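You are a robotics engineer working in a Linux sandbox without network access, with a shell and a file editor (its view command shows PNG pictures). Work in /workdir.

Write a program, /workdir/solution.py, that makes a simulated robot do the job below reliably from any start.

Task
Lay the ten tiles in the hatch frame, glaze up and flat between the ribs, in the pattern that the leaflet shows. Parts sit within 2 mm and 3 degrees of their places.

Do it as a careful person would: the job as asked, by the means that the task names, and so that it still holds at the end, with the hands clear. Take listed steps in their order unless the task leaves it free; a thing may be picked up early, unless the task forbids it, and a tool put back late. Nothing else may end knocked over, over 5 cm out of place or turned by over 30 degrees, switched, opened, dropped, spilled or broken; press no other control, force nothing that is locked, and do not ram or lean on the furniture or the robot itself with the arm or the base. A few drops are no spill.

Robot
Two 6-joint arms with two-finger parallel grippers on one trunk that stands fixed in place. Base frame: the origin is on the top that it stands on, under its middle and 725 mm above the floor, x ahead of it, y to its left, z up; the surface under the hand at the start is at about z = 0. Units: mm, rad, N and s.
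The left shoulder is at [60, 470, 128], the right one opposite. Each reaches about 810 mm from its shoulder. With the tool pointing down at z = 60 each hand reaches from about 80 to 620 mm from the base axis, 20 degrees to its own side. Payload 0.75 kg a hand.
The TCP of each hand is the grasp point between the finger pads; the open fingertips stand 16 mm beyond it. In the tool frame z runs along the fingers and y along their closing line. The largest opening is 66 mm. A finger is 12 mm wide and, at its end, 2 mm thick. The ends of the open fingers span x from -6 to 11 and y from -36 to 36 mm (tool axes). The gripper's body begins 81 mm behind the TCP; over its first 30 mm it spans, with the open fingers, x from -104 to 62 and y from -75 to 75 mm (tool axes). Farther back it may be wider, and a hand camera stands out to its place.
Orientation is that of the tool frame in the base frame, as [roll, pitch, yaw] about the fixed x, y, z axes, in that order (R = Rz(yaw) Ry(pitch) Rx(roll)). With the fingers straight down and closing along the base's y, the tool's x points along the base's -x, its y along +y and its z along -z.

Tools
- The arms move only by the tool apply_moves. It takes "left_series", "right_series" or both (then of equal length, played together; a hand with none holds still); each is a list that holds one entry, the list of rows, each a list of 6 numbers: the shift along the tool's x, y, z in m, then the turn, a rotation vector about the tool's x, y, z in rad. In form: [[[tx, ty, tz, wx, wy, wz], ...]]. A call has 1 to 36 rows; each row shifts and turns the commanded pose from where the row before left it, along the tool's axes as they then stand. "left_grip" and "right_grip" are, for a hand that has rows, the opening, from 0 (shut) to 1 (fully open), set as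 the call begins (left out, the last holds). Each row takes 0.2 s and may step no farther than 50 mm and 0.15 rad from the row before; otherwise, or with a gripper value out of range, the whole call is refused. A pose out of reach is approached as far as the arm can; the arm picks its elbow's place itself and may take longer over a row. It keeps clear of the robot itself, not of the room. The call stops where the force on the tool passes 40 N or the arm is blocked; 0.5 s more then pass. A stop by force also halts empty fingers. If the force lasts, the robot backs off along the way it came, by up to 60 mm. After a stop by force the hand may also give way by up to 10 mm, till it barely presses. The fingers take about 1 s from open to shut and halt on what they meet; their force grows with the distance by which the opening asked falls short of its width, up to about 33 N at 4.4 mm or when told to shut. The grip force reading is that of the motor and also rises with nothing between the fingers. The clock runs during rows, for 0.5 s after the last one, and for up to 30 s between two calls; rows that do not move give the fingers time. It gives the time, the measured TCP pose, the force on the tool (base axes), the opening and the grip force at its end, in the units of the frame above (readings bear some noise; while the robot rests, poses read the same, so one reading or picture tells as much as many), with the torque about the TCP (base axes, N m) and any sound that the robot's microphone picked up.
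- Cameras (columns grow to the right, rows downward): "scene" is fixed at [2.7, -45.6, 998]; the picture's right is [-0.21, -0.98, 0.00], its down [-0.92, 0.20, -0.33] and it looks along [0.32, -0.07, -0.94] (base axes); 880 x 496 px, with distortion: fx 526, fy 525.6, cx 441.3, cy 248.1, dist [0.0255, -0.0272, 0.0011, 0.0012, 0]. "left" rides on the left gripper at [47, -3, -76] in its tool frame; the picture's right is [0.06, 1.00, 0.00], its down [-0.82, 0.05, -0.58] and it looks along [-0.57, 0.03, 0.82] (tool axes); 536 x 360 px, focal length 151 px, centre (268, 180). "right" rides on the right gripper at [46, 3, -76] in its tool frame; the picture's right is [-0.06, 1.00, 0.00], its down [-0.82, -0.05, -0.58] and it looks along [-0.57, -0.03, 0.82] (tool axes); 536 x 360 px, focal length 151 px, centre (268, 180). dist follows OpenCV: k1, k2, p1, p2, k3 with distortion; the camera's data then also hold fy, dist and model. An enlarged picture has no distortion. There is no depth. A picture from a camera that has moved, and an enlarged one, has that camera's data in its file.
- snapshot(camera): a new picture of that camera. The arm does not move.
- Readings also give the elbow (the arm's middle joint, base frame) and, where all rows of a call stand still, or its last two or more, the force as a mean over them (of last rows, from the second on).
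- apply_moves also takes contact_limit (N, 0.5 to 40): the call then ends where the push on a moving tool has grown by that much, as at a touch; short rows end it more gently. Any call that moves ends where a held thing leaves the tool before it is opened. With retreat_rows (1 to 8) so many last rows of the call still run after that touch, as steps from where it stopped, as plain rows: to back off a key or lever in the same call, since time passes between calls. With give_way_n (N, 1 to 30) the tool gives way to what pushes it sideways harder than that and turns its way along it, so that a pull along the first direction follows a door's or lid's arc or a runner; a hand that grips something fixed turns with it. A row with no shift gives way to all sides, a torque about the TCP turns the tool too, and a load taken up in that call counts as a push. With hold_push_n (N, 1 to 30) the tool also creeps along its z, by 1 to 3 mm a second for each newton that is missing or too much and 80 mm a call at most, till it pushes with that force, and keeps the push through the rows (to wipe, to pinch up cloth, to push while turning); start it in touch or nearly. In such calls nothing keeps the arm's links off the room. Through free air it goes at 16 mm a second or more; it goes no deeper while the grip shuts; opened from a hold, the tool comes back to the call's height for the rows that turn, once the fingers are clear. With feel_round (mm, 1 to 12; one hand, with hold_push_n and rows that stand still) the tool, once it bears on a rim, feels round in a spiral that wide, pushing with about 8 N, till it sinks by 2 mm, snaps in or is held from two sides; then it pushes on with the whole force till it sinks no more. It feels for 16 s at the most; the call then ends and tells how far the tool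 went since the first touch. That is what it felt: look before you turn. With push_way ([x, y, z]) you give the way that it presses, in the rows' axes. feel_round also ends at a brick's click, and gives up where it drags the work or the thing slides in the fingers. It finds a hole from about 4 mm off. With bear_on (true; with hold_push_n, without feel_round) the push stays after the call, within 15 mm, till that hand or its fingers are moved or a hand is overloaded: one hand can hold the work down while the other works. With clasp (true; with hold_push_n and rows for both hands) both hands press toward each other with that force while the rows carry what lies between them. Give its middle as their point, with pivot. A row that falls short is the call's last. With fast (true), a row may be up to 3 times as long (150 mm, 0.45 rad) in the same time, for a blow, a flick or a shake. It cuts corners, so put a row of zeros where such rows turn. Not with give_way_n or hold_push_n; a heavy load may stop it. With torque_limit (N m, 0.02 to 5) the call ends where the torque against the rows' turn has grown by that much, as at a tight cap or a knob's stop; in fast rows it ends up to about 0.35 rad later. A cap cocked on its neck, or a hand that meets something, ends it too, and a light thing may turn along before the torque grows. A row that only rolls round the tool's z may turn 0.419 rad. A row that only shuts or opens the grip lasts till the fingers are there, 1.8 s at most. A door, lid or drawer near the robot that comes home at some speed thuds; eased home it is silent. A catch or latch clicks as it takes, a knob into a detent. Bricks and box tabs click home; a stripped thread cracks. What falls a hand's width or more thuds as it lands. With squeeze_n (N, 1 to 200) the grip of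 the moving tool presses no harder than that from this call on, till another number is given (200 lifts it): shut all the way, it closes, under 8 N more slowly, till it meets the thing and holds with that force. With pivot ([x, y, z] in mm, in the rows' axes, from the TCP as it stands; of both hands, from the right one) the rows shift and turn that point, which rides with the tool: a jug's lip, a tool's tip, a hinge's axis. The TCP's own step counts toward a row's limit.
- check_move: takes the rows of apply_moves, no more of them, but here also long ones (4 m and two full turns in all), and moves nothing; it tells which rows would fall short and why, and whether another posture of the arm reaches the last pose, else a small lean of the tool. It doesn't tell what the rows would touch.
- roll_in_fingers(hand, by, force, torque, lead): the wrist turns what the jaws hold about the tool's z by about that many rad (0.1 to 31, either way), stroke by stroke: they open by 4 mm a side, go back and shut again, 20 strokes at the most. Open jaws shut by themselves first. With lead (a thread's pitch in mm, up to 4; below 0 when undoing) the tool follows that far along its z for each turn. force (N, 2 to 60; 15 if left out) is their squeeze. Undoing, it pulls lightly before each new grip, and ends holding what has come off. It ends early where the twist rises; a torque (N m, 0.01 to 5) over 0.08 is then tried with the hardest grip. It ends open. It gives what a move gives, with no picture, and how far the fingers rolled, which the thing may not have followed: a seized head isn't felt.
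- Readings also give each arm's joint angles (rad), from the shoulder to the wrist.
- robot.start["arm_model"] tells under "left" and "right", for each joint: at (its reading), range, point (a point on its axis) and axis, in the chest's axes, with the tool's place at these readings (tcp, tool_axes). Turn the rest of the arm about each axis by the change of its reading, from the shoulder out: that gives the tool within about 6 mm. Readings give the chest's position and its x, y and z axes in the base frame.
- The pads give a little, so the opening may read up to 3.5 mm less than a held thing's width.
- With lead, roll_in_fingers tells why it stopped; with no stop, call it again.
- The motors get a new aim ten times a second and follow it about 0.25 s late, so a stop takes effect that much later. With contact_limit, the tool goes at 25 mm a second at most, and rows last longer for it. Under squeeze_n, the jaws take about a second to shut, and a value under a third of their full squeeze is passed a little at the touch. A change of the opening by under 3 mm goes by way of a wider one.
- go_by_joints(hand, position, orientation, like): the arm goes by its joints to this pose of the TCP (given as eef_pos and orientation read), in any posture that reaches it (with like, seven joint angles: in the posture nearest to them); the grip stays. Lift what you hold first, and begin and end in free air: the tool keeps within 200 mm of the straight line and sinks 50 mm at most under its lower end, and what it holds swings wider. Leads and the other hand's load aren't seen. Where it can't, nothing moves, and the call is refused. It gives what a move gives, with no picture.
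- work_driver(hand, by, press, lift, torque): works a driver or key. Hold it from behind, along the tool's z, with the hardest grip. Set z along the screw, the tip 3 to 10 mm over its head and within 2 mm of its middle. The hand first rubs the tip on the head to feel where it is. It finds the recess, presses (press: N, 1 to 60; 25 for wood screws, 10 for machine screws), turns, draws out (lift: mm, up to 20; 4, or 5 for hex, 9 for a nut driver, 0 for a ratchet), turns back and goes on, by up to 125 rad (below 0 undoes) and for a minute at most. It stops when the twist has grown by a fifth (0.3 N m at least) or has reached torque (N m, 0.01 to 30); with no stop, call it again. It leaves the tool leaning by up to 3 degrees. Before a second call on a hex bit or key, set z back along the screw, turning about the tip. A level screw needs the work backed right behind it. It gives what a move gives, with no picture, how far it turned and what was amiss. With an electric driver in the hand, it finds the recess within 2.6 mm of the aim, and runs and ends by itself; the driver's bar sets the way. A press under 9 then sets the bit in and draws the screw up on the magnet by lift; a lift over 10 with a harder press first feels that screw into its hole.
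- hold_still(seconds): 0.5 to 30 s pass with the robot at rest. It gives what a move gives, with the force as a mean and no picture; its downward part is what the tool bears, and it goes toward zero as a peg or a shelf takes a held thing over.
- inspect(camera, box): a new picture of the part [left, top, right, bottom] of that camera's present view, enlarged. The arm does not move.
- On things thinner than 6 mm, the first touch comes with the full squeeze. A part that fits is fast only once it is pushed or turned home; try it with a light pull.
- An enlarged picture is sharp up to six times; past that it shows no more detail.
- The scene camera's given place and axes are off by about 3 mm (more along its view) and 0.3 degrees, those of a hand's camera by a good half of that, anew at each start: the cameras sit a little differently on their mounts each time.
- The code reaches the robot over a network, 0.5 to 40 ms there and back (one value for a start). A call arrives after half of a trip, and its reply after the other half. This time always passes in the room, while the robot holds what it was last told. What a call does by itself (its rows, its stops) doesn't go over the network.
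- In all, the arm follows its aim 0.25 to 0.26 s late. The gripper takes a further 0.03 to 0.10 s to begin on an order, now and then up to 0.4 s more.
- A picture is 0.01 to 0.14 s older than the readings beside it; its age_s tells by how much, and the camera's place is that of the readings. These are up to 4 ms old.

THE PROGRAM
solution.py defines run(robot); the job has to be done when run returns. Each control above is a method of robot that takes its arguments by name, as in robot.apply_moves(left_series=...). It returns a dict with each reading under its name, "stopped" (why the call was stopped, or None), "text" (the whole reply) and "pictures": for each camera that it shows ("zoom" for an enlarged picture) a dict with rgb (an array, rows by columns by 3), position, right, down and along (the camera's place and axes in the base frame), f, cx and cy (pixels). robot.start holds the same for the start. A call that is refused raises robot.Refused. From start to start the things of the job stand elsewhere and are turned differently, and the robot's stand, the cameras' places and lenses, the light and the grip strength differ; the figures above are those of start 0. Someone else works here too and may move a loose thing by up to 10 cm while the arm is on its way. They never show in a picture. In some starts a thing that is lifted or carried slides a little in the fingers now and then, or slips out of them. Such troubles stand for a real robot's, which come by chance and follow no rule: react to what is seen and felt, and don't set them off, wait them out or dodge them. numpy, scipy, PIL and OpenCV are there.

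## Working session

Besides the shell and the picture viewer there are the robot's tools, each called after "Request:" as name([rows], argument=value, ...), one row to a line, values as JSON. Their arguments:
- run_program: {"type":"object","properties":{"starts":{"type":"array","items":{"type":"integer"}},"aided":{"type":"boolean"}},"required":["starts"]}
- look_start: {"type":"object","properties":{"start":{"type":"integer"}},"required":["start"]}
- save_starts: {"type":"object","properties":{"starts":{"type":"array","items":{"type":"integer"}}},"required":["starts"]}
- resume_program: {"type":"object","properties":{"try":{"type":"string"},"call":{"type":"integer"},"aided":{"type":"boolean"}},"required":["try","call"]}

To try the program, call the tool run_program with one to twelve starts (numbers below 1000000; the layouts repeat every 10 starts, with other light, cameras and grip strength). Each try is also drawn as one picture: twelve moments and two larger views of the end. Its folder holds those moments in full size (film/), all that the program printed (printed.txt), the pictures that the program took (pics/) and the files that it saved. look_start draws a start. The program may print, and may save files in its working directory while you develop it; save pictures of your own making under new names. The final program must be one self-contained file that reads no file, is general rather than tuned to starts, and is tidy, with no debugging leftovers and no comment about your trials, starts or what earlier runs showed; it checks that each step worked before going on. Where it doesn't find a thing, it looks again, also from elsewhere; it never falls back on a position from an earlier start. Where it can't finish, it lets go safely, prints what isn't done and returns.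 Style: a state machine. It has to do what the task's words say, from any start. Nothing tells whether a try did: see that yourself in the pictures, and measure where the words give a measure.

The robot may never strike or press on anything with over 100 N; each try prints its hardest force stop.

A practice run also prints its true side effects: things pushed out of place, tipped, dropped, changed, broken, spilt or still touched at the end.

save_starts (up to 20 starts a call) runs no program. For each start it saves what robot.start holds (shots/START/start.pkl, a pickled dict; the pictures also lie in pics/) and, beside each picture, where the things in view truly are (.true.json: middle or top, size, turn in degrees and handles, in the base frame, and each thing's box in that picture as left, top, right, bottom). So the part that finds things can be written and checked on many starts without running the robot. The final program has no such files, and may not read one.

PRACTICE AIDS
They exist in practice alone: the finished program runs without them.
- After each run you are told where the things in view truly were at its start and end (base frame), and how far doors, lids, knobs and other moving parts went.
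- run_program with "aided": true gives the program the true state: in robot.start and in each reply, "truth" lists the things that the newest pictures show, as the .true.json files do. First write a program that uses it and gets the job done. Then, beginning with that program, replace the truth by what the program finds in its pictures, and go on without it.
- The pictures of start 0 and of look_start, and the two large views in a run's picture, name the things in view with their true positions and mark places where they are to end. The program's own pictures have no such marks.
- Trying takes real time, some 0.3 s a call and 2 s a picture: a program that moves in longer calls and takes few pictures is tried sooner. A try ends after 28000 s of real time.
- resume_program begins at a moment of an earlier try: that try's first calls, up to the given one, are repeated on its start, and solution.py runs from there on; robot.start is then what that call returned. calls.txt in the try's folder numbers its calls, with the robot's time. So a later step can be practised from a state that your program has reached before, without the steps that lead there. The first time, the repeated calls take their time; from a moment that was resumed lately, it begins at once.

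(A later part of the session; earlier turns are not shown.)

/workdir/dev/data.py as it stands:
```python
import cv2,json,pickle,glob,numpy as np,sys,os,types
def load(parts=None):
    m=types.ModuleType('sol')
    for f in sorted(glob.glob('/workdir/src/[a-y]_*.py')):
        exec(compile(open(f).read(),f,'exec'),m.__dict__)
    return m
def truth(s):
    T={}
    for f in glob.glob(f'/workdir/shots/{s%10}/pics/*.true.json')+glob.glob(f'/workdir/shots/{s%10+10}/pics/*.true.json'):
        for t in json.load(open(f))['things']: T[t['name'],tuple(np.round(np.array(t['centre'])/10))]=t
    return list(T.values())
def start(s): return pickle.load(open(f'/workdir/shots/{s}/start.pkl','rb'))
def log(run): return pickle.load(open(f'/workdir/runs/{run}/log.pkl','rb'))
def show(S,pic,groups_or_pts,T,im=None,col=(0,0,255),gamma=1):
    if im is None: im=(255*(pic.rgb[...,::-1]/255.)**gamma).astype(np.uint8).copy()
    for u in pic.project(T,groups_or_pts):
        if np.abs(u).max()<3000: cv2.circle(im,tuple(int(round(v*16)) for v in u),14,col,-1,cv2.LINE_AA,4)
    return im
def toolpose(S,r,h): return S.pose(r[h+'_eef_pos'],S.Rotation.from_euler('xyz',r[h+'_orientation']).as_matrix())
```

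View /workdir/start0/pics/000_scene.png

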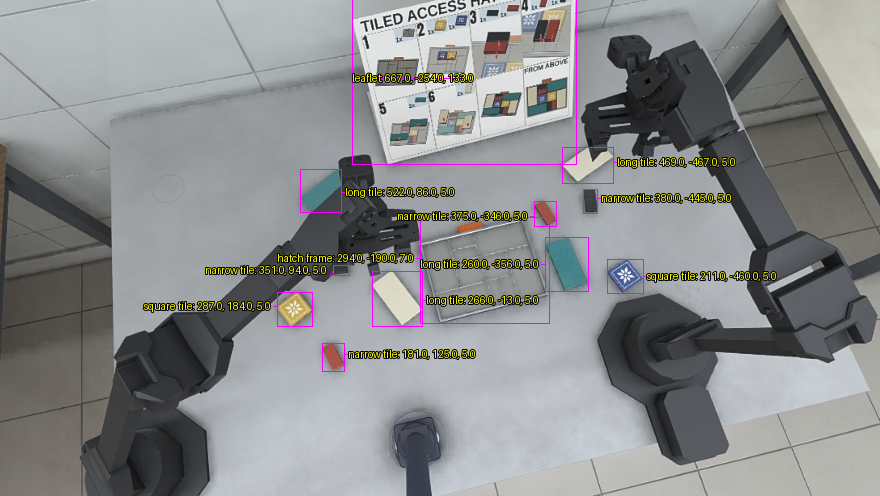

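View /workdir/v/a.png

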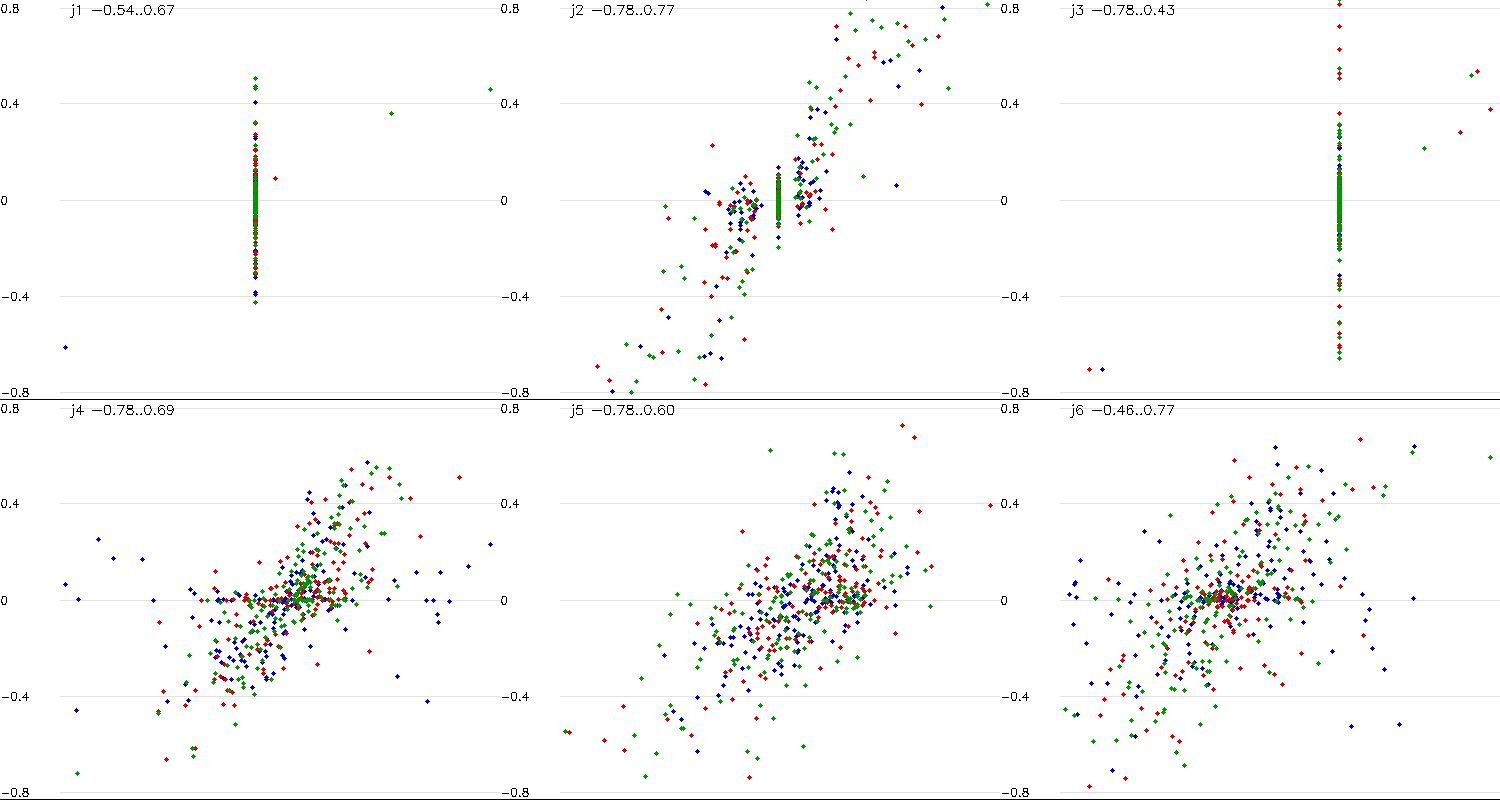

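```bash
cd /workdir && cat dev/t.py dev/plot.py; ls runs/006_start7 runs/006_start7/pics | head -80; cat shots/0/pics/*scene*.true.json | head -c 2500
```

```text
from data import *; from plot import *
np.set_printoptions(precision=2, suppress=True, linewidth=220)
L=log('008_start12')
for tag,q0,q,q1,tr,T,T1 in L[20:62]:
    print('%-7s'%tag,'want',np.degrees(q-q0),'got',np.degrees(q1-q0),'trim',np.degrees(tr),'err',T[:3,3]-T1[:3,3])
ims=[]
for j in range(6):
    X=[];Y=[]
    for s in(4,12,23):
        A=[(np.degrees(q-q0)[j],np.degrees(q1-q0)[j]) for tag,q0,q,q1,tr,T,T1 in log(f'008_start{s}') if tag=='settle']; A=np.array(A); A=A[np.abs(A[:,0])<.8]; X.append(A[:,0]); Y.append(A[:,1])
    ims.append(panel(Y,xs=X,w=500,h=400,lim=(-.8,.8),lines=False,title=f'j{j+1} {min(map(min,X)):.2f}..{max(map(max,X)):.2f}'))
cv2.imwrite('v/a.png',grid(ims,3))
import numpy as np, cv2
COL=[(200,0,0),(0,0,220),(0,150,0),(0,140,200),(150,0,150),(0,0,0),(150,150,0)]
def panel(series, w=900, h=160, lim=None, title='', xs=None, lines=True):
    im=np.full((h,w,3),255,np.uint8)
    al=np.concatenate([np.asarray(s,float) for s in series]); al=al[np.isfinite(al)]
    lo,hi=lim if lim else (al.min(),al.max()); hi=max(hi,lo+1e-9)
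    n=max(len(s) for s in series)
    for t in np.linspace(lo,hi,5):
        y=int(h-8-(t-lo)/(hi-lo)*(h-16)); cv2.line(im,(60,y),(w,y),(225,225,225)); cv2.putText(im,'%.3g'%t,(0,y+4),0,.38,(0,0,0))
    for k,s in enumerate(series):
        x=np.arange(len(s))/max(n-1,1) if xs is None else (np.asarray(xs[k])-min(map(np.min,xs)))/(max(map(np.max,xs))-min(map(np.min,xs)))
        pts=[(int(65+a*(w-75)),int(np.clip(h-8-(v-lo)/(hi-lo)*(h-16),-5,h+5))) for a,v in zip(x,s) if np.isfinite(v)]
        for p in pts: cv2.circle(im,p,2,COL[k%7],-1)
        if lines and pts: cv2.polylines(im,[np.array(pts)],False,COL[k%7],1,cv2.LINE_AA)
    cv2.putText(im,title,(70,14),0,.45,(0,0,0)); im[-1]=0
    return im
def grid(ims, n):
    ims=list(ims); H=max(i.shape[0] for i in ims); W=max(i.shape[1] for i in ims)
    ims=[cv2.copyMakeBorder(i,0,H-i.shape[0],0,W-i.shape[1],0) for i in ims]
    while len(ims)%n: ims.append(ims[0]*0)
    return np.vstack([np.hstack(ims[i:i+n]) for i in range(0,len(ims),n)])
runs/006_start7:
calls.txt
film
film.png
log.pkl
pics
printed.txt
solution.py

runs/006_start7/pics:
000_left.json
000_left.png
000_right.json
000_right.png
000_scene.json
000_scene.png
003_zoom.json
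003_zoom.png
005_zoom.json
005_zoom.png
008_zoom.json
008_zoom.png
010_zoom.json
010_zoom.png
012_zoom.json
012_zoom.png
014_zoom.json
014_zoom.png
017_zoom.json
017_zoom.png
019_zoom.json
019_zoom.png
021_zoom.json
021_zoom.png
023_zoom.json
023_zoom.png
026_zoom.json
026_zoom.png
028_zoom.json
028_zoom.png
030_zoom.json
030_zoom.png
032_zoom.json
032_zoom.png
034_zoom.json
034_zoom.png
037_zoom.json
037_zoom.png
039_zoom.json
039_zoom.png
041_zoom.json
041_zoom.png
044_zoom.json
044_zoom.png
046_zoom.json
046_zoom.png
048_zoom.json
048_zoom.png
051_zoom.json
051_zoom.png
053_zoom.json
053_zoom.png
055_zoom.json
055_zoom.png
060_zoom.json
060_zoom.png
064_zoom.json
064_zoom.png
068_zoom.json
068_zoom.png
072_zoom.json
072_zoom.png
076_zoom.json
076_zoom.png
080_zoom.json
080_zoom.png
084_zoom.json
084_zoom.png
088_zoom.json
088_zoom.png
{"time_s": 0.0, "things": [{"name": "hatch frame", "centre": [294.0, -190.0, 7.0], "size": [218.0, 183.0, 13.0], "yaw": -88.0, "tilt": 0, "foot_top_z": [0.0, 13.0], "box": [420, 217, 549, 323]}, {"name": "long tile", "centre": [260.0, -356.0, 5.0], "size": [101.0, 49.0, 10.0], "yaw": 5.0, "tilt": 0, "foot_top_z": [0.0, 10.0], "box": [545, 237, 588, 291]}, {"name": "long tile", "centre": [522.0, 86.0, 5.0], "size": [101.0, 49.0, 10.0], "yaw": -60.0, "tilt": 0, "foot_top_z": [0.0, 10.0], "box": [300, 169, 341, 212]}, {"name": "long tile", "centre": [469.0, -467.0, 5.0], "size": [101.0, 49.0, 10.0], "yaw": -67.0, "tilt": 0, "foot_top_z": [0.0, 10.0], "box": [562, 147, 613, 183]}, {"name": "long tile", "centre": [266.0, -13.0, 5.0], "size": [101.0, 49.0, 10.0], "yaw": 25.0, "tilt": 0, "foot_top_z": [0.0, 10.0], "box": [372, 271, 422, 326]}, {"name": "square tile", "centre": [211.0, -460.0, 5.0], "size": [49.0, 49.0, 10.0], "yaw": -70.0, "tilt":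 0, "foot_top_z": [0.0, 10.0], "box": [607, 259, 643, 293]}, {"name": "square tile", "centre": [287.0, 184.0, 5.0], "size": [49.0, 49.0, 10.0], "yaw": -63.0, "tilt": 0, "foot_top_z": [0.0, 10.0], "box": [277, 292, 312, 326]}, {"name": "narrow tile", "centre": [351.0, 94.0, 5.0], "size": [49.0, 23.0, 10.0], "yaw": -97.0, "tilt": 0, "foot_top_z": [0.0, 10.0], "box": [333, 265, 349, 275]}, {"name": "narrow tile", "centre": [375.0, -346.0, 5.0], "size": [49.0, 23.0, 10.0], "yaw": 15.0, "tilt": 0, "foot_top_z": [0.0, 10.0], "box": [534, 201, 556, 226]}, {"name": "narrow tile", "centre": [181.0, 125.0, 5.0], "size": [49.0, 23.0, 10.0], "yaw": 17.0, "tilt": 0, "foot_top_z": [0.0, 10.0], "box": [322, 343, 344, 371]}, {"name": "narrow tile", "centre": [380.0, -445.0, 5.0], "size": [49.0, 23.0, 10.0], "yaw": -12.0, "tilt": 0, "foot_top_z": [0.0, 10.0], "box": [583, 189, 597, 213]}, {"name": "leaflet", "centre": [667.0, -254.0, 133.0], "size": [420.0, 193.0, 265.0], "yaw": -86.0, "tilt": 0, "foot_top_z": [0.0, 265.0], "box": [352, -4, 576, 164]}]}
```

```bash
cd /workdir && python3 dev/t.py; head -c 1500 runs/008_start12/calls.txt
```

```text
settle  want [ 0.    0.17  0.   -0.14 -0.06  0.22] got [ 0.11 -0.04  0.07 -0.23 -0.16  0.46] trim [ 0.08  0.28 -0.33 -0.3  -0.02  0.4 ] err [-0.02 -0.36 -0.81]
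settle  want [ 0.    0.15  0.   -0.09  0.   -0.04] got [ 0.03  0.23 -0.09 -0.29  0.11  0.37] trim [ 0.02  0.4  -0.37 -0.25  0.04  0.32] err [-0.29  0.34 -0.01]
settle  want [ 0.    0.    0.    0.14  0.02 -0.34] got [ 0.09 -0.   -0.02 -0.    0.02  0.09] trim [-0.    0.36 -0.32 -0.16 -0.02  0.24] err [-0.09 -0.06 -0.11]
down2   want [-0.11  1.08  0.8   0.18 -1.8  -0.47] got [-0.24  1.24  0.93  0.25 -1.67 -0.38] trim [-0.05  0.36 -0.31 -0.08 -0.03  0.15] err [1.16 1.26 1.41]
settle  want [ 0.   -0.27  0.    0.15 -0.32 -0.35] got [ 0.02 -0.34 -0.16  0.05 -0.45 -0.41] trim [ 0.02  0.26 -0.39 -0.12 -0.11  0.1 ] err [-1.57 -0.7  -1.1 ]
settle  want [0.   0.21 0.   0.08 0.37 0.1 ] got [ 0.06  0.39 -0.03  0.15  0.37  0.32] trim [ 0.02  0.31 -0.29 -0.06 -0.03  0.14] err [ 0.32 -0.41  0.82]
settle  want [ 0.   -0.15  0.   -0.17  0.05 -0.1 ] got [ 0.08 -0.21  0.07 -0.24 -0.28 -0.13] trim [-0.02  0.2  -0.27 -0.1  -0.03  0.05] err [-0.61 -0.64 -0.  ]
settle  want [ 0.    0.    0.   -0.07  0.23  0.18] got [ 0.05 -0.01  0.01 -0.   -0.    0.05] trim [-0.07  0.23 -0.31 -0.06  0.06  0.07] err [-0.41 -0.84 -0.01]
settle  want [ 0.    0.    0.   -0.16  0.21  0.23] got [ 0.16 -0.03 -0.01 -0.    0.04  0.17] trim [-0.1   0.24 -0.32 -0.1   0.14  0.14] err [ 0.09 -1.54 -0.2 ]
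settle  want [ 0.    0.    0.   -0.44  0.2   0.39] got [-0.01 -0.05  0.06 -0.38  0.14  0.67] trim [-0.2   0.26 -0.31 -0.19  0.22  0.18] err [ 0.19 -0.03  0.  ]
settle  want [ 0.    0.    0.   -0.04 -0.04 -0.29] got [ 0.    0.03 -0.05 -0.19  0.06 -0.23] trim [-0.19  0.29 -0.35 -0.22  0.26  0.1 ] err [-0.24  0.4  -0.1 ]
settle  want [ 0.    0.    0.    0.15 -0.   -0.06] got [-0.02 -0.01 -0.01  0.31  0.06 -0.31] trim [-0.19  0.27 -0.32 -0.14  0.2   0.06] err [ 0.31 -0.26 -0.1 ]
up      want [-0.   -4.47 -4.43  0.04  8.9  -0.07] got [-0.18 -4.85 -4.64 -0.06  9.21 -0.1 ] trim [-0.18  0.28 -0.31 -0.22  0.17  0.15] err [-0.98  0.88 -3.02]
travel  want [ 16.31  17.85 -22.01   0.5    4.52 249.23] got [ 16.44  18.22 -22.21   0.1    4.72 249.41] trim [-0.08  0.51 -0.18 -0.17  0.08  0.17] err [-0.42  0.23  1.62]
down    want [-0.13  2.33  3.59  0.4  -6.3  -0.19] got [-0.01  2.53  3.53  0.06 -5.97  0.11] trim [-0.16  0.29 -0.06 -0.08 -0.    0.08] err [0.51 1.04 1.12]
settle  want [ 0.   -0.16  0.    0.09 -0.24 -0.06] got [-0.04 -0.03  0.11 -0.27 -0.42  0.02] trim [-0.23  0.17 -0.03  0.   -0.08 -0.  ] err [-1.    1.11  1.43]
settle  want [ 0.   -0.2   0.    0.45  0.03 -0.17] got [-0.08 -0.32 -0.03  0.27  0.19 -0.2 ] trim [-0.2   0.09 -0.09  0.08 -0.   -0.05] err [-0.68  0.94 -0.99]
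settle  want [ 0.    0.14  0.    0.34 -0.12 -0.11] got [ 0.03  0.17  0.09  0.51 -0.21 -0.09] trim [-0.16  0.16 -0.07  0.17 -0.08 -0.03] err [ 0.72 -0.34  0.6 ]
settle  want [ 0.   -0.09  0.   -0.23 -0.03  0.03] got [-0.01 -0.16 -0.04 -0.33  0.18  0.02] trim [-0.18  0.14 -0.12  0.08 -0.03 -0.05] err [-0.05  0.61 -0.7 ]
settle  want [ 0.    0.1   0.    0.13 -0.15 -0.02] got [-0.    0.03 -0.03 -0.   -0.01 -0.  ] trim [-0.17  0.18 -0.1   0.15 -0.11 -0.04] err [-0.15  0.51 -0.6 ]
settle  want [ 0.    0.09  0.    0.13 -0.11 -0.02] got [-0.02 -0.01  0.04  0.03 -0.19 -0.03] trim [-0.17  0.23 -0.08  0.22 -0.19 -0.05] err [-0.47  0.17 -0.5 ]
settle  want [ 0.    0.    0.    0.14  0.05 -0.02] got [ 0.02 -0.03  0.04 -0.03  0.15  0.03] trim [-0.16  0.29 -0.1   0.29 -0.15 -0.04] err [0.05 0.71 0.01]
settle  want [ 0.    0.    0.    0.13 -0.15 -0.02] got [ 0.01  0.   -0.03  0.    0.02  0.01] trim [-0.17  0.3  -0.13  0.37 -0.2  -0.08] err [ 0.05  0.61 -0.09]
down2   want [-0.03  0.94  0.67  0.17 -1.6  -0.06] got [-0.2   1.    0.9   0.59 -1.76 -0.08] trim [-0.17  0.3  -0.11  0.45 -0.29 -0.1 ] err [0.77 0.54 1.49]
settle  want [ 0.   -0.21  0.   -0.07 -0.16 -0.33] got [ 0.02 -0.01  0.06  0.05 -0.49 -0.29] trim [-0.07  0.26 -0.25  0.36 -0.2  -0.09] err [ 0.01 -0.76  1.68]
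settle  want [ 0.   -0.24  0.   -0.16  0.25  0.01] got [ 0.02 -0.19 -0.1   0.01  0.21  0.01] trim [-0.08  0.14 -0.29  0.3  -0.12 -0.11] err [-0.01 -0.98 -0.13]
settle  want [ 0.    0.    0.   -0.2   0.19  0.02] got [ 0.   -0.02  0.04  0.   -0.01  0.  ] trim [-0.09  0.11 -0.22  0.21 -0.1  -0.11] err [ 0.1  -0.88 -0.02]
settle  want [ 0.    0.    0.   -0.2   0.15  0.02] got [ 0.11 -0.06  0.04 -0.38  0.04  0.41] trim [-0.09  0.12 -0.24  0.13 -0.01 -0.1 ] err [-0.07 -0.31 -0.21]
settle  want [ 0.    0.    0.   -0.05  0.07 -0.17] got [ 0.   -0.02  0.04  0.   -0.01  0.  ] trim [-0.16  0.15 -0.27  0.21  0.06 -0.18] err [ 0.02 -0.21 -0.  ]
up      want [ 0.   -3.46 -4.09 -0.01  7.55  0.02] got [-0.05 -3.39 -4.4   0.03  7.84 -0.04] trim [-0.16  0.17 -0.29  0.18  0.11 -0.27] err [-0.58 -0.3  -1.01]
travel  want [  9.57  19.32 -30.06  -0.12  11.1  -37.75] got [  9.64  19.12 -30.19  -0.3   11.51 -37.78] trim [-0.13  0.13 -0.11  0.16  0.03 -0.23] err [ 0.32  0.75 -2.39]
down    want [-0.06  1.93  4.03  0.18 -6.04  0.02] got [-0.22  2.15  3.86  0.15 -5.59 -0.02] trim [-0.17  0.25 -0.03  0.25 -0.06 -0.21] err [-0.68  1.72  1.  ]
settle  want [ 0.   -0.11  0.    0.41 -0.25 -0.23] got [ 0.03 -0.01 -0.07  0.42 -0.06 -0.54] trim [-0.07  0.12  0.07  0.26 -0.14 -0.19] err [0.5  0.24 0.49]
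settle  want [ 0.    0.    0.   -0.08 -0.12  0.37] got [ 0.01  0.    0.03 -0.17 -0.16  0.46] trim [-0.09  0.06  0.12  0.26 -0.23 -0.11] err [-0.17  0.12  0.2 ]
down2   want [ 0.12  0.34  1.06 -0.23 -1.62  0.12] got [ 0.17  0.    1.63 -0.12 -1.64  0.14] trim [-0.1   0.06  0.1   0.31 -0.2  -0.16] err [ 2.01  1.63 -0.1 ]
settle  want [ 0.    0.    0.   -0.23 -0.65  0.07] got [ 0.03 -0.04  0.03 -0.27 -0.59  0.05] trim [-0.12  0.26 -0.24  0.24 -0.19 -0.17] err [ 0.26  0.24 -0.19]
up      want [-0.   -2.28 -4.67  0.    6.95 -0.01] got [ 0.1  -1.72 -4.96 -0.01  6.85 -0.02] trim [-0.14  0.28 -0.26  0.27 -0.23 -0.15] err [ 0.03 -1.55  3.41]
travel  want [ -8.88  15.55 -28.37   0.15  13.12  40.74] got [ -8.92  14.98 -28.36   0.37  13.03  40.63] trim [-0.2  -0.05 -0.09  0.27 -0.17 -0.15] err [-0.07 -0.86 -5.52]
down    want [ 0.03  0.86  6.13 -0.22 -6.35  0.1 ] got [ 0.01  0.79  6.59 -0.34 -6.24  0.06] trim [-0.18  0.29 -0.1   0.19 -0.11 -0.09] err [0.97 2.14 1.72]
settle  want [ 0.   -0.18  0.    0.18 -0.53  0.01] got [-0.05 -0.12  0.36  0.16 -0.88 -0.  ] trim [-0.17  0.33 -0.38  0.26 -0.18 -0.07] err [-0.22  0.58  2.41]
settle  want [ 0.   -0.24  0.    0.15  0.01 -0.05] got [-0.   -0.4   0.31  0.16 -0.17 -0.02] trim [-0.14  0.3  -0.59  0.28 -0.09 -0.06] err [0.26 0.29 0.08]
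down2   want [ 0.07  0.86  0.11 -0.19 -0.56  0.06] got [-0.01  0.77 -0.82 -0.07 -0.04  0.  ] trim [-0.14  0.4  -0.78  0.27 -0.01 -0.08] err [-1.67 -1.41 -5.72]
1 0.1 s inspect
2 0.2 s inspect
3 5.0 s apply_moves
4 5.0 s check_move
5 5.0 s check_move
6 8.4 s apply_moves
7 10.2 s apply_moves
8 11.3 s apply_moves
9 12.5 s apply_moves
10 13.6 s apply_moves
11 14.8 s apply_moves
12 15.9 s apply_moves
13 17.1 s apply_moves
14 18.2 s apply_moves
15 19.4 s apply_moves
16 20.8 s apply_moves
17 21.9 s apply_moves
18 23.1 s apply_moves
19 26.6 s hold_still
20 28.2 s apply_moves
21 35.9 s apply_moves
22 37.7 s apply_moves
23 38.9 s apply_moves
24 40.0 s apply_moves
25 41.2 s apply_moves
26 42.4 s apply_moves
27 43.6 s apply_moves
28 44.7 s apply_moves
29 46.1 s apply_moves
30 47.2 s apply_moves
31 48.4 s apply_moves
32 49.6 s apply_moves
33 50.7 s apply_moves
34 51.9 s apply_moves
35 53.0 s apply_moves
36 54.2 s apply_moves
37 55.3 s apply_moves
38 58.9 s hold_still
39 60.4 s apply_moves
40 66.2 s apply_moves
41 72.2 s apply_moves
42 73.9 s apply_moves
43 75.1 s apply_moves
44 76.2 s apply_moves
45 77.4 s apply_moves
46 78.5 s apply_moves
47 79.7 s apply_moves
48 80.8 s apply_moves
49 82.0 s apply_moves
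50 83.2 s apply_moves
51 84.7 s apply_moves
52 85.9 s apply_moves
53 87.0 s apply_moves
54 88.2 s apply_moves
55 89.3 s apply_moves
56 90.5 s apply_moves
57 94.0 s hold_still
58 95.6 s apply_moves
59 98.3 s apply_moves
60 100.1 s apply_moves
61 101.2 s apply_moves
62 102.4 s apply_moves
63 103.8 s apply_moves
64 104.9 s apply_moves
65 108.5 s hold_still
66 110.0 s apply_moves
67 112.8 s apply_moves
68 114.7 s apply_moves
69 116.0 s apply_moves
7
```

```bash
cd /workdir && cat dev/t_cal.py dev/t_find.py; python3 - <<'E'
import sys; sys.path.insert(0,'dev')
from data import *
np.set_printoptions(precision=3,suppress=True,linewidth=200)
for s in range(20):
    st=start(s); sc=st['pictures']['scene']
    lf=[t for t in truth(s) if t['name']=='leaflet']; fr=[t for t in truth(s) if 'frame' in t['name']]
    print(s,np.round(st['left_eef_pos']),np.array(st['left_orientation']),np.round(st['right_eef_pos']),np.array(st['right_orientation']),'cam',np.round(sc['position']),'leaf',lf[0]['centre'][:2],lf[0]['yaw'],'fr',fr[0]['centre'][:2],fr[0]['yaw'])
print(st['arm_model']['right'])
E
cat runs/006_start7/pics/010_zoom.json
```

```text
from data import *; from plot import *; import time
S=load(); globals().update(S.__dict__)
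np.set_printoptions(precision=1, suppress=True, linewidth=220)
ims=[];OUT=[]
deg=np.r_[1,1,1,57.3,57.3,57.3]
for s in (4,12,23,36):
    L=log(f'007_start{s}'); st=L[0][2]; M={}; K={}; n={}
    for k,a,r,cmd in L:
        if k=='look' and a['tag']=='scene': p=Picture(r['pictures']['scene']); F=Plan(p,p.place).frame()
        if k=='move': last=r
        if k=='look' and (a['tag']=='fing' or a['tag']=='fing2' and 45<last['right_finger_gap']<55):
            h=a['cam']; p=Picture(r['pictures']['zoom']); M0=inverse(toolpose(S,st,h)@HAND)@Picture(st['pictures'][h]).place
            f=fit_fingers(p,M0,min(66,last[h+'_finger_gap']))
            if f.agree>.85*f.seen and h not in M: M[h]=inverse(f.pose)
    t=[t for t in truth(s) if 'frame' in t['name']][0]; Ft=flat(*t['centre'][:2],np.radians(t['yaw'])); print('scene frame vs truth',twist_of(inverse(Ft)@F)*deg)
    for k,a,r,cmd in L:
        if k=='move': last=r
        if k=='look' and a['tag']=='cal':
            h=a['cam']; t0=time.time()
            if h not in K: K[h]=Calibration(Chain(st,h)); n[h]=0; Fh=F
            C=K[h]; q=C.chain.solve(toolpose(S,last,h)@HAND,np.array(last[h+'_joint angles'])[JOINTS])
            p=Picture(r['pictures']['zoom']); hide_fingers(p,M[h],66)
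            T0=inverse(C.hand(q)@M[h])@Fh; sp=C.doubt(q,Fh)+spread_of(4,.1,.001,.02)
            fs=[fit_frame(p,sweep_frame(p,T0,sp,sd),spread_of(5,5,.03,.03)) for sd in range(3 if n[h]<3 else 1)]
            f=max(fs,key=lambda f:f.agree); ok=f.agree>.55*f.seen and f.agree>40
            e=twist_of(inverse(Fh)@C.hand(q)@M[h]@f.pose)
            print(s,h[0],f.seen,[g.agree for g in fs],'pred err',e*deg,'sd',np.sqrt(np.diag(sp))*deg,'fit sd',np.sqrt(np.diag(f.spread))*deg*10,'%.1fs'%(time.time()-t0),'' if ok else 'BAD')
            if ok:
                C.learn(q,M[h]@f.pose,Fh,f.spread); n[h]+=1; OUT.append((s,h,q,M[h],f,r['pictures']['zoom'],Fh))
            if not ok or n[h]==1: ims.append(show(S,p,along(frame_lines(),4)[0],f.pose))
    for h in K: print(h,np.degrees(K[h].state))
pickle.dump([(s,h,q,M_,tuple(f),p,F) for s,h,q,M_,f,p,F in OUT],open('v/o7.pkl','wb'))
cv2.imwrite('v/a.png',cv2.resize(grid(ims[:20],4),None,fx=.8,fy=.8,interpolation=cv2.INTER_AREA))
from data import *; from plot import *; import time
S=load(); globals().update(S.__dict__)
np.set_printoptions(precision=1, suppress=True, linewidth=200)
NAME={(49,49):'square tile',(49,23):'narrow tile',(101,49):'long tile'}
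cases=[(s,start(s)['pictures']['scene']) for s in range(20)]
for s in (4,12,23,36): cases+=[(s,r['pictures']['scene']) for k,a,r,c in log(f'007_start{s}') if k=='look' and a['tag']=='scene']
ims=[]
for s,d in cases:
    t0=time.time(); p=Picture(d); P=Plan(p,p.place); tr=truth(s); out=[]; im=(np.exp(P.log)*160).clip(0,255).astype(np.uint8)[...,::-1].copy()
    for c in SIZES:
        for W in P.tiles(c):
            t=min((t for t in tr if t['name']==NAME[SIZES[c]]),key=lambda t:np.linalg.norm(W[:2,3]-t['centre'][:2]))
            e=np.linalg.norm(W[:2,3]-t['centre'][:2]); m=90 if 'square' in t['name'] else 180; dy=(np.degrees(yaw_of(W))-t['yaw']+m/2)%m-m/2
            out.append('%s %.0f/%.0f'%(c[:3],e,dy) if e<20 else 'FALSE %s %s'%(c,W[:2,3]))
            cv2.polylines(im,[((carry(W,corners(np.array(SIZES[c])/2+5))[:,:2]-P.origin)/2).round().astype(np.int32)],True,(0,255,0))
    F=P.frame(); t=[t for t in tr if 'frame' in t['name']][0]; Ft=flat(*t['centre'][:2],np.radians(t['yaw']))@pose((0,-8.5,0))
    print(s,len(out),'F',None if F is None else '%.0f/%.0f'%(apart(F,Ft),np.degrees(yaw_of(inverse(F)@Ft))),'%.2f'%P.score,', '.join(out),'%.1fs'%(time.time()-t0))
    ims.append(np.ascontiguousarray(im.transpose(1,0,2)[::-1,::-1]))
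cv2.imwrite('v/a.png',cv2.resize(grid(ims,4),None,fx=.72,fy=.72,interpolation=cv2.INTER_AREA))
0 [290.   5. 208.] [ 3.13  -0.007  3.14 ] [ 351. -401.  284.] [-3.138 -0.007  3.142] cam [  3. -46. 998.] leaf [667.0, -254.0] -86.0 fr [294.0, -190.0] -88.0
1 [289.  14. 207.] [ 3.126 -0.007  3.14 ] [ 302. -290.  341.] [-3.135 -0.007 -3.14 ] cam [ 119.   97. 1058.] leaf [623.0, -213.0] -108.0 fr [279.0, -131.0] -94.0
2 [352.  38. 207.] [ 3.129 -0.009  3.14 ] [ 338. -320.  241.] [-3.14  -0.009  3.142] cam [ -30. -907.  614.] leaf [658.0, -221.0] -95.0 fr [315.0, -111.0] -101.0
3 [290.   2. 208.] [ 3.13  -0.007  3.14 ] [ 387. -388.  252.] [-3.14 -0.01 -3.14] cam [-321.  322.  698.] leaf [660.0, -281.0] -83.0 fr [289.0, -176.0] -110.0
4 [323. 266. 300.] [ 3.134 -0.007  3.141] [290.  -7. 208.] [-3.129 -0.007 -3.14 ] cam [  20.  456. 1368.] leaf [680.0, 74.0] -92.0 fr [358.0, 73.0] -124.0
5 [290.   7. 208.] [ 3.129 -0.007  3.138] [ 312. -279.  337.] [-3.136 -0.009 -3.14 ] cam [ 102. -415. 1050.] leaf [659.0, -221.0] -89.0 fr [305.0, -189.0] -94.0
6 [290. 203. 286.] [ 3.134 -0.005  3.14 ] [351. -49. 208.] [-3.131 -0.009 -3.14 ] cam [ 131. -202. 1023.] leaf [678.0, 19.0] -88.0 fr [329.0, 67.0] -102.0
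7 [327. 137. 258.] [ 3.131 -0.009 -3.142] [ 358. -217.  210.] [-3.135 -0.01  -3.139] cam [ -44.  185. 1366.] leaf [661.0, -113.0] -96.0 fr [321.0, -71.0] -87.0
8 [351.  50. 207.] [ 3.129 -0.008  3.14 ] [ 361. -334.  286.] [-3.135 -0.009 -3.138] cam [  61. -898.  634.] leaf [641.0, -235.0] -92.0 fr [351.0, -144.0] -98.0
9 [290.  13. 208.] [ 3.128 -0.005 -3.142] [ 282. -216.  312.] [-3.135 -0.005 -3.14 ] cam [  -8.  116. 1072.] leaf [614.0, -256.0] -105.0 fr [335.0, -118.0] -92.0
10 [353.  34. 208.] [ 3.13  -0.009  3.14 ] [ 278. -220.  318.] [-3.135 -0.005  3.141] cam [-121. -384. 1309.] leaf [667.0, -254.0] -86.0 fr [294.0, -190.0] -88.0
11 [290.  10. 207.] [ 3.128 -0.007  3.14 ] [ 296. -296.  297.] [-3.137 -0.007 -3.14 ] cam [ 194.  180. 1040.] leaf [623.0, -213.0] -108.0 fr [279.0, -131.0] -94.0
12 [353.  31. 207.] [ 3.13 -0.01  3.14] [ 312. -278.  291.] [-3.136 -0.007  3.141] cam [  41. -412. 1023.] leaf [658.0, -221.0] -95.0 fr [315.0, -111.0] -101.0
13 [354.  28. 208.] [ 3.129 -0.007  3.141] [ 312. -278.  314.] [-3.138 -0.009 -3.14 ] cam [  10.   76. 1044.] leaf [660.0, -281.0] -83.0 fr [289.0, -176.0] -110.0
14 [274. 316. 333.] [ 3.136 -0.007 -3.141] [354. -25. 210.] [-3.137 -0.004 -3.14 ] cam [  82. -100. 1049.] leaf [680.0, 74.0] -92.0 fr [358.0, 73.0] -124.0
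15 [352.  38. 208.] [ 3.129 -0.009  3.138] [ 366. -365.  262.] [-3.138 -0.009 -3.14 ] cam [ -66.  -96. 1034.] leaf [659.0, -221.0] -89.0 fr [305.0, -189.0] -94.0
16 [291. 203. 308.] [ 3.135 -0.005  3.141] [290. -14. 208.] [-3.129 -0.007 -3.14 ] cam [ 108. -193. 1021.] leaf [678.0, 19.0] -88.0 fr [329.0, 67.0] -102.0
17 [343.  90. 208.] [ 3.13  -0.009  3.14 ] [ 320. -153.  273.] [-3.131 -0.007 -3.14 ] cam [-213. -598. 1201.] leaf [661.0, -113.0] -96.0 fr [321.0, -71.0] -87.0
18 [349.  62. 228.] [ 3.129 -0.007  3.14 ] [ 337. -248.  210.] [-3.134 -0.007 -3.14 ] cam [ -31. -368. 1367.] leaf [641.0, -235.0] -92.0 fr [351.0, -144.0] -98.0
19 [290.  10. 208.] [ 3.129 -0.005  3.142] [ 288. -303.  326.] [-3.137 -0.005 -3.14 ] cam [ -622. -1139.  1312.] leaf [614.0, -256.0] -105.0 fr [335.0, -118.0] -92.0
{'at': [0.63094, -0.20106, 0.0, 1.46189, -0.00105, 1.88914, 0.62849], 'range': [[-3.05433, 3.05433], [-1.81514, 1.22173], [0.0, 0.0], [0.03491, 3.10669], [-3.05433, 3.05433], [-1.8326, 2.19911], [-3.05433, 3.05433]], 'point': [[60.0, -470.0, -48.0], [60.0, -470.0, 0.0], [60.0, -470.0, 0.0], [58.7, -470.9, 305.9], [212.5, -358.6, 366.9], [289.4, -302.4, 397.4], [288.8, -303.0, 292.7]], 'axis': [[0.0, 0.0, 1.0], [-0.5899, 0.8075, 0.0], [0.0, 0.0, 0.0], [-0.5899, 0.8075, 0.0], [0.769, 0.5618, 0.3051], [-0.5896, 0.8077, -0.0011], [-0.0061, -0.0058, -1.0]], 'slides': [False, False, False, False, False, False, False], 'tcp': [288.3, -303.5, 197.7], 'tool_axes': [[-1.0, -0.0013, 0.0053], [-0.0013, 1.0, -0.0058], [-0.0053, -0.0058, -1.0]]}
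{"position": [357.5, -34.3, 192.8], "right": [0.9132, 0.4067, 0.0246], "down": [0.3172, -0.7478, 0.5833], "along": [0.2556, -0.5249, -0.8119], "f": 245.2, "cx": 268.0, "cy": 291.9, "age_s": 0.038}
```

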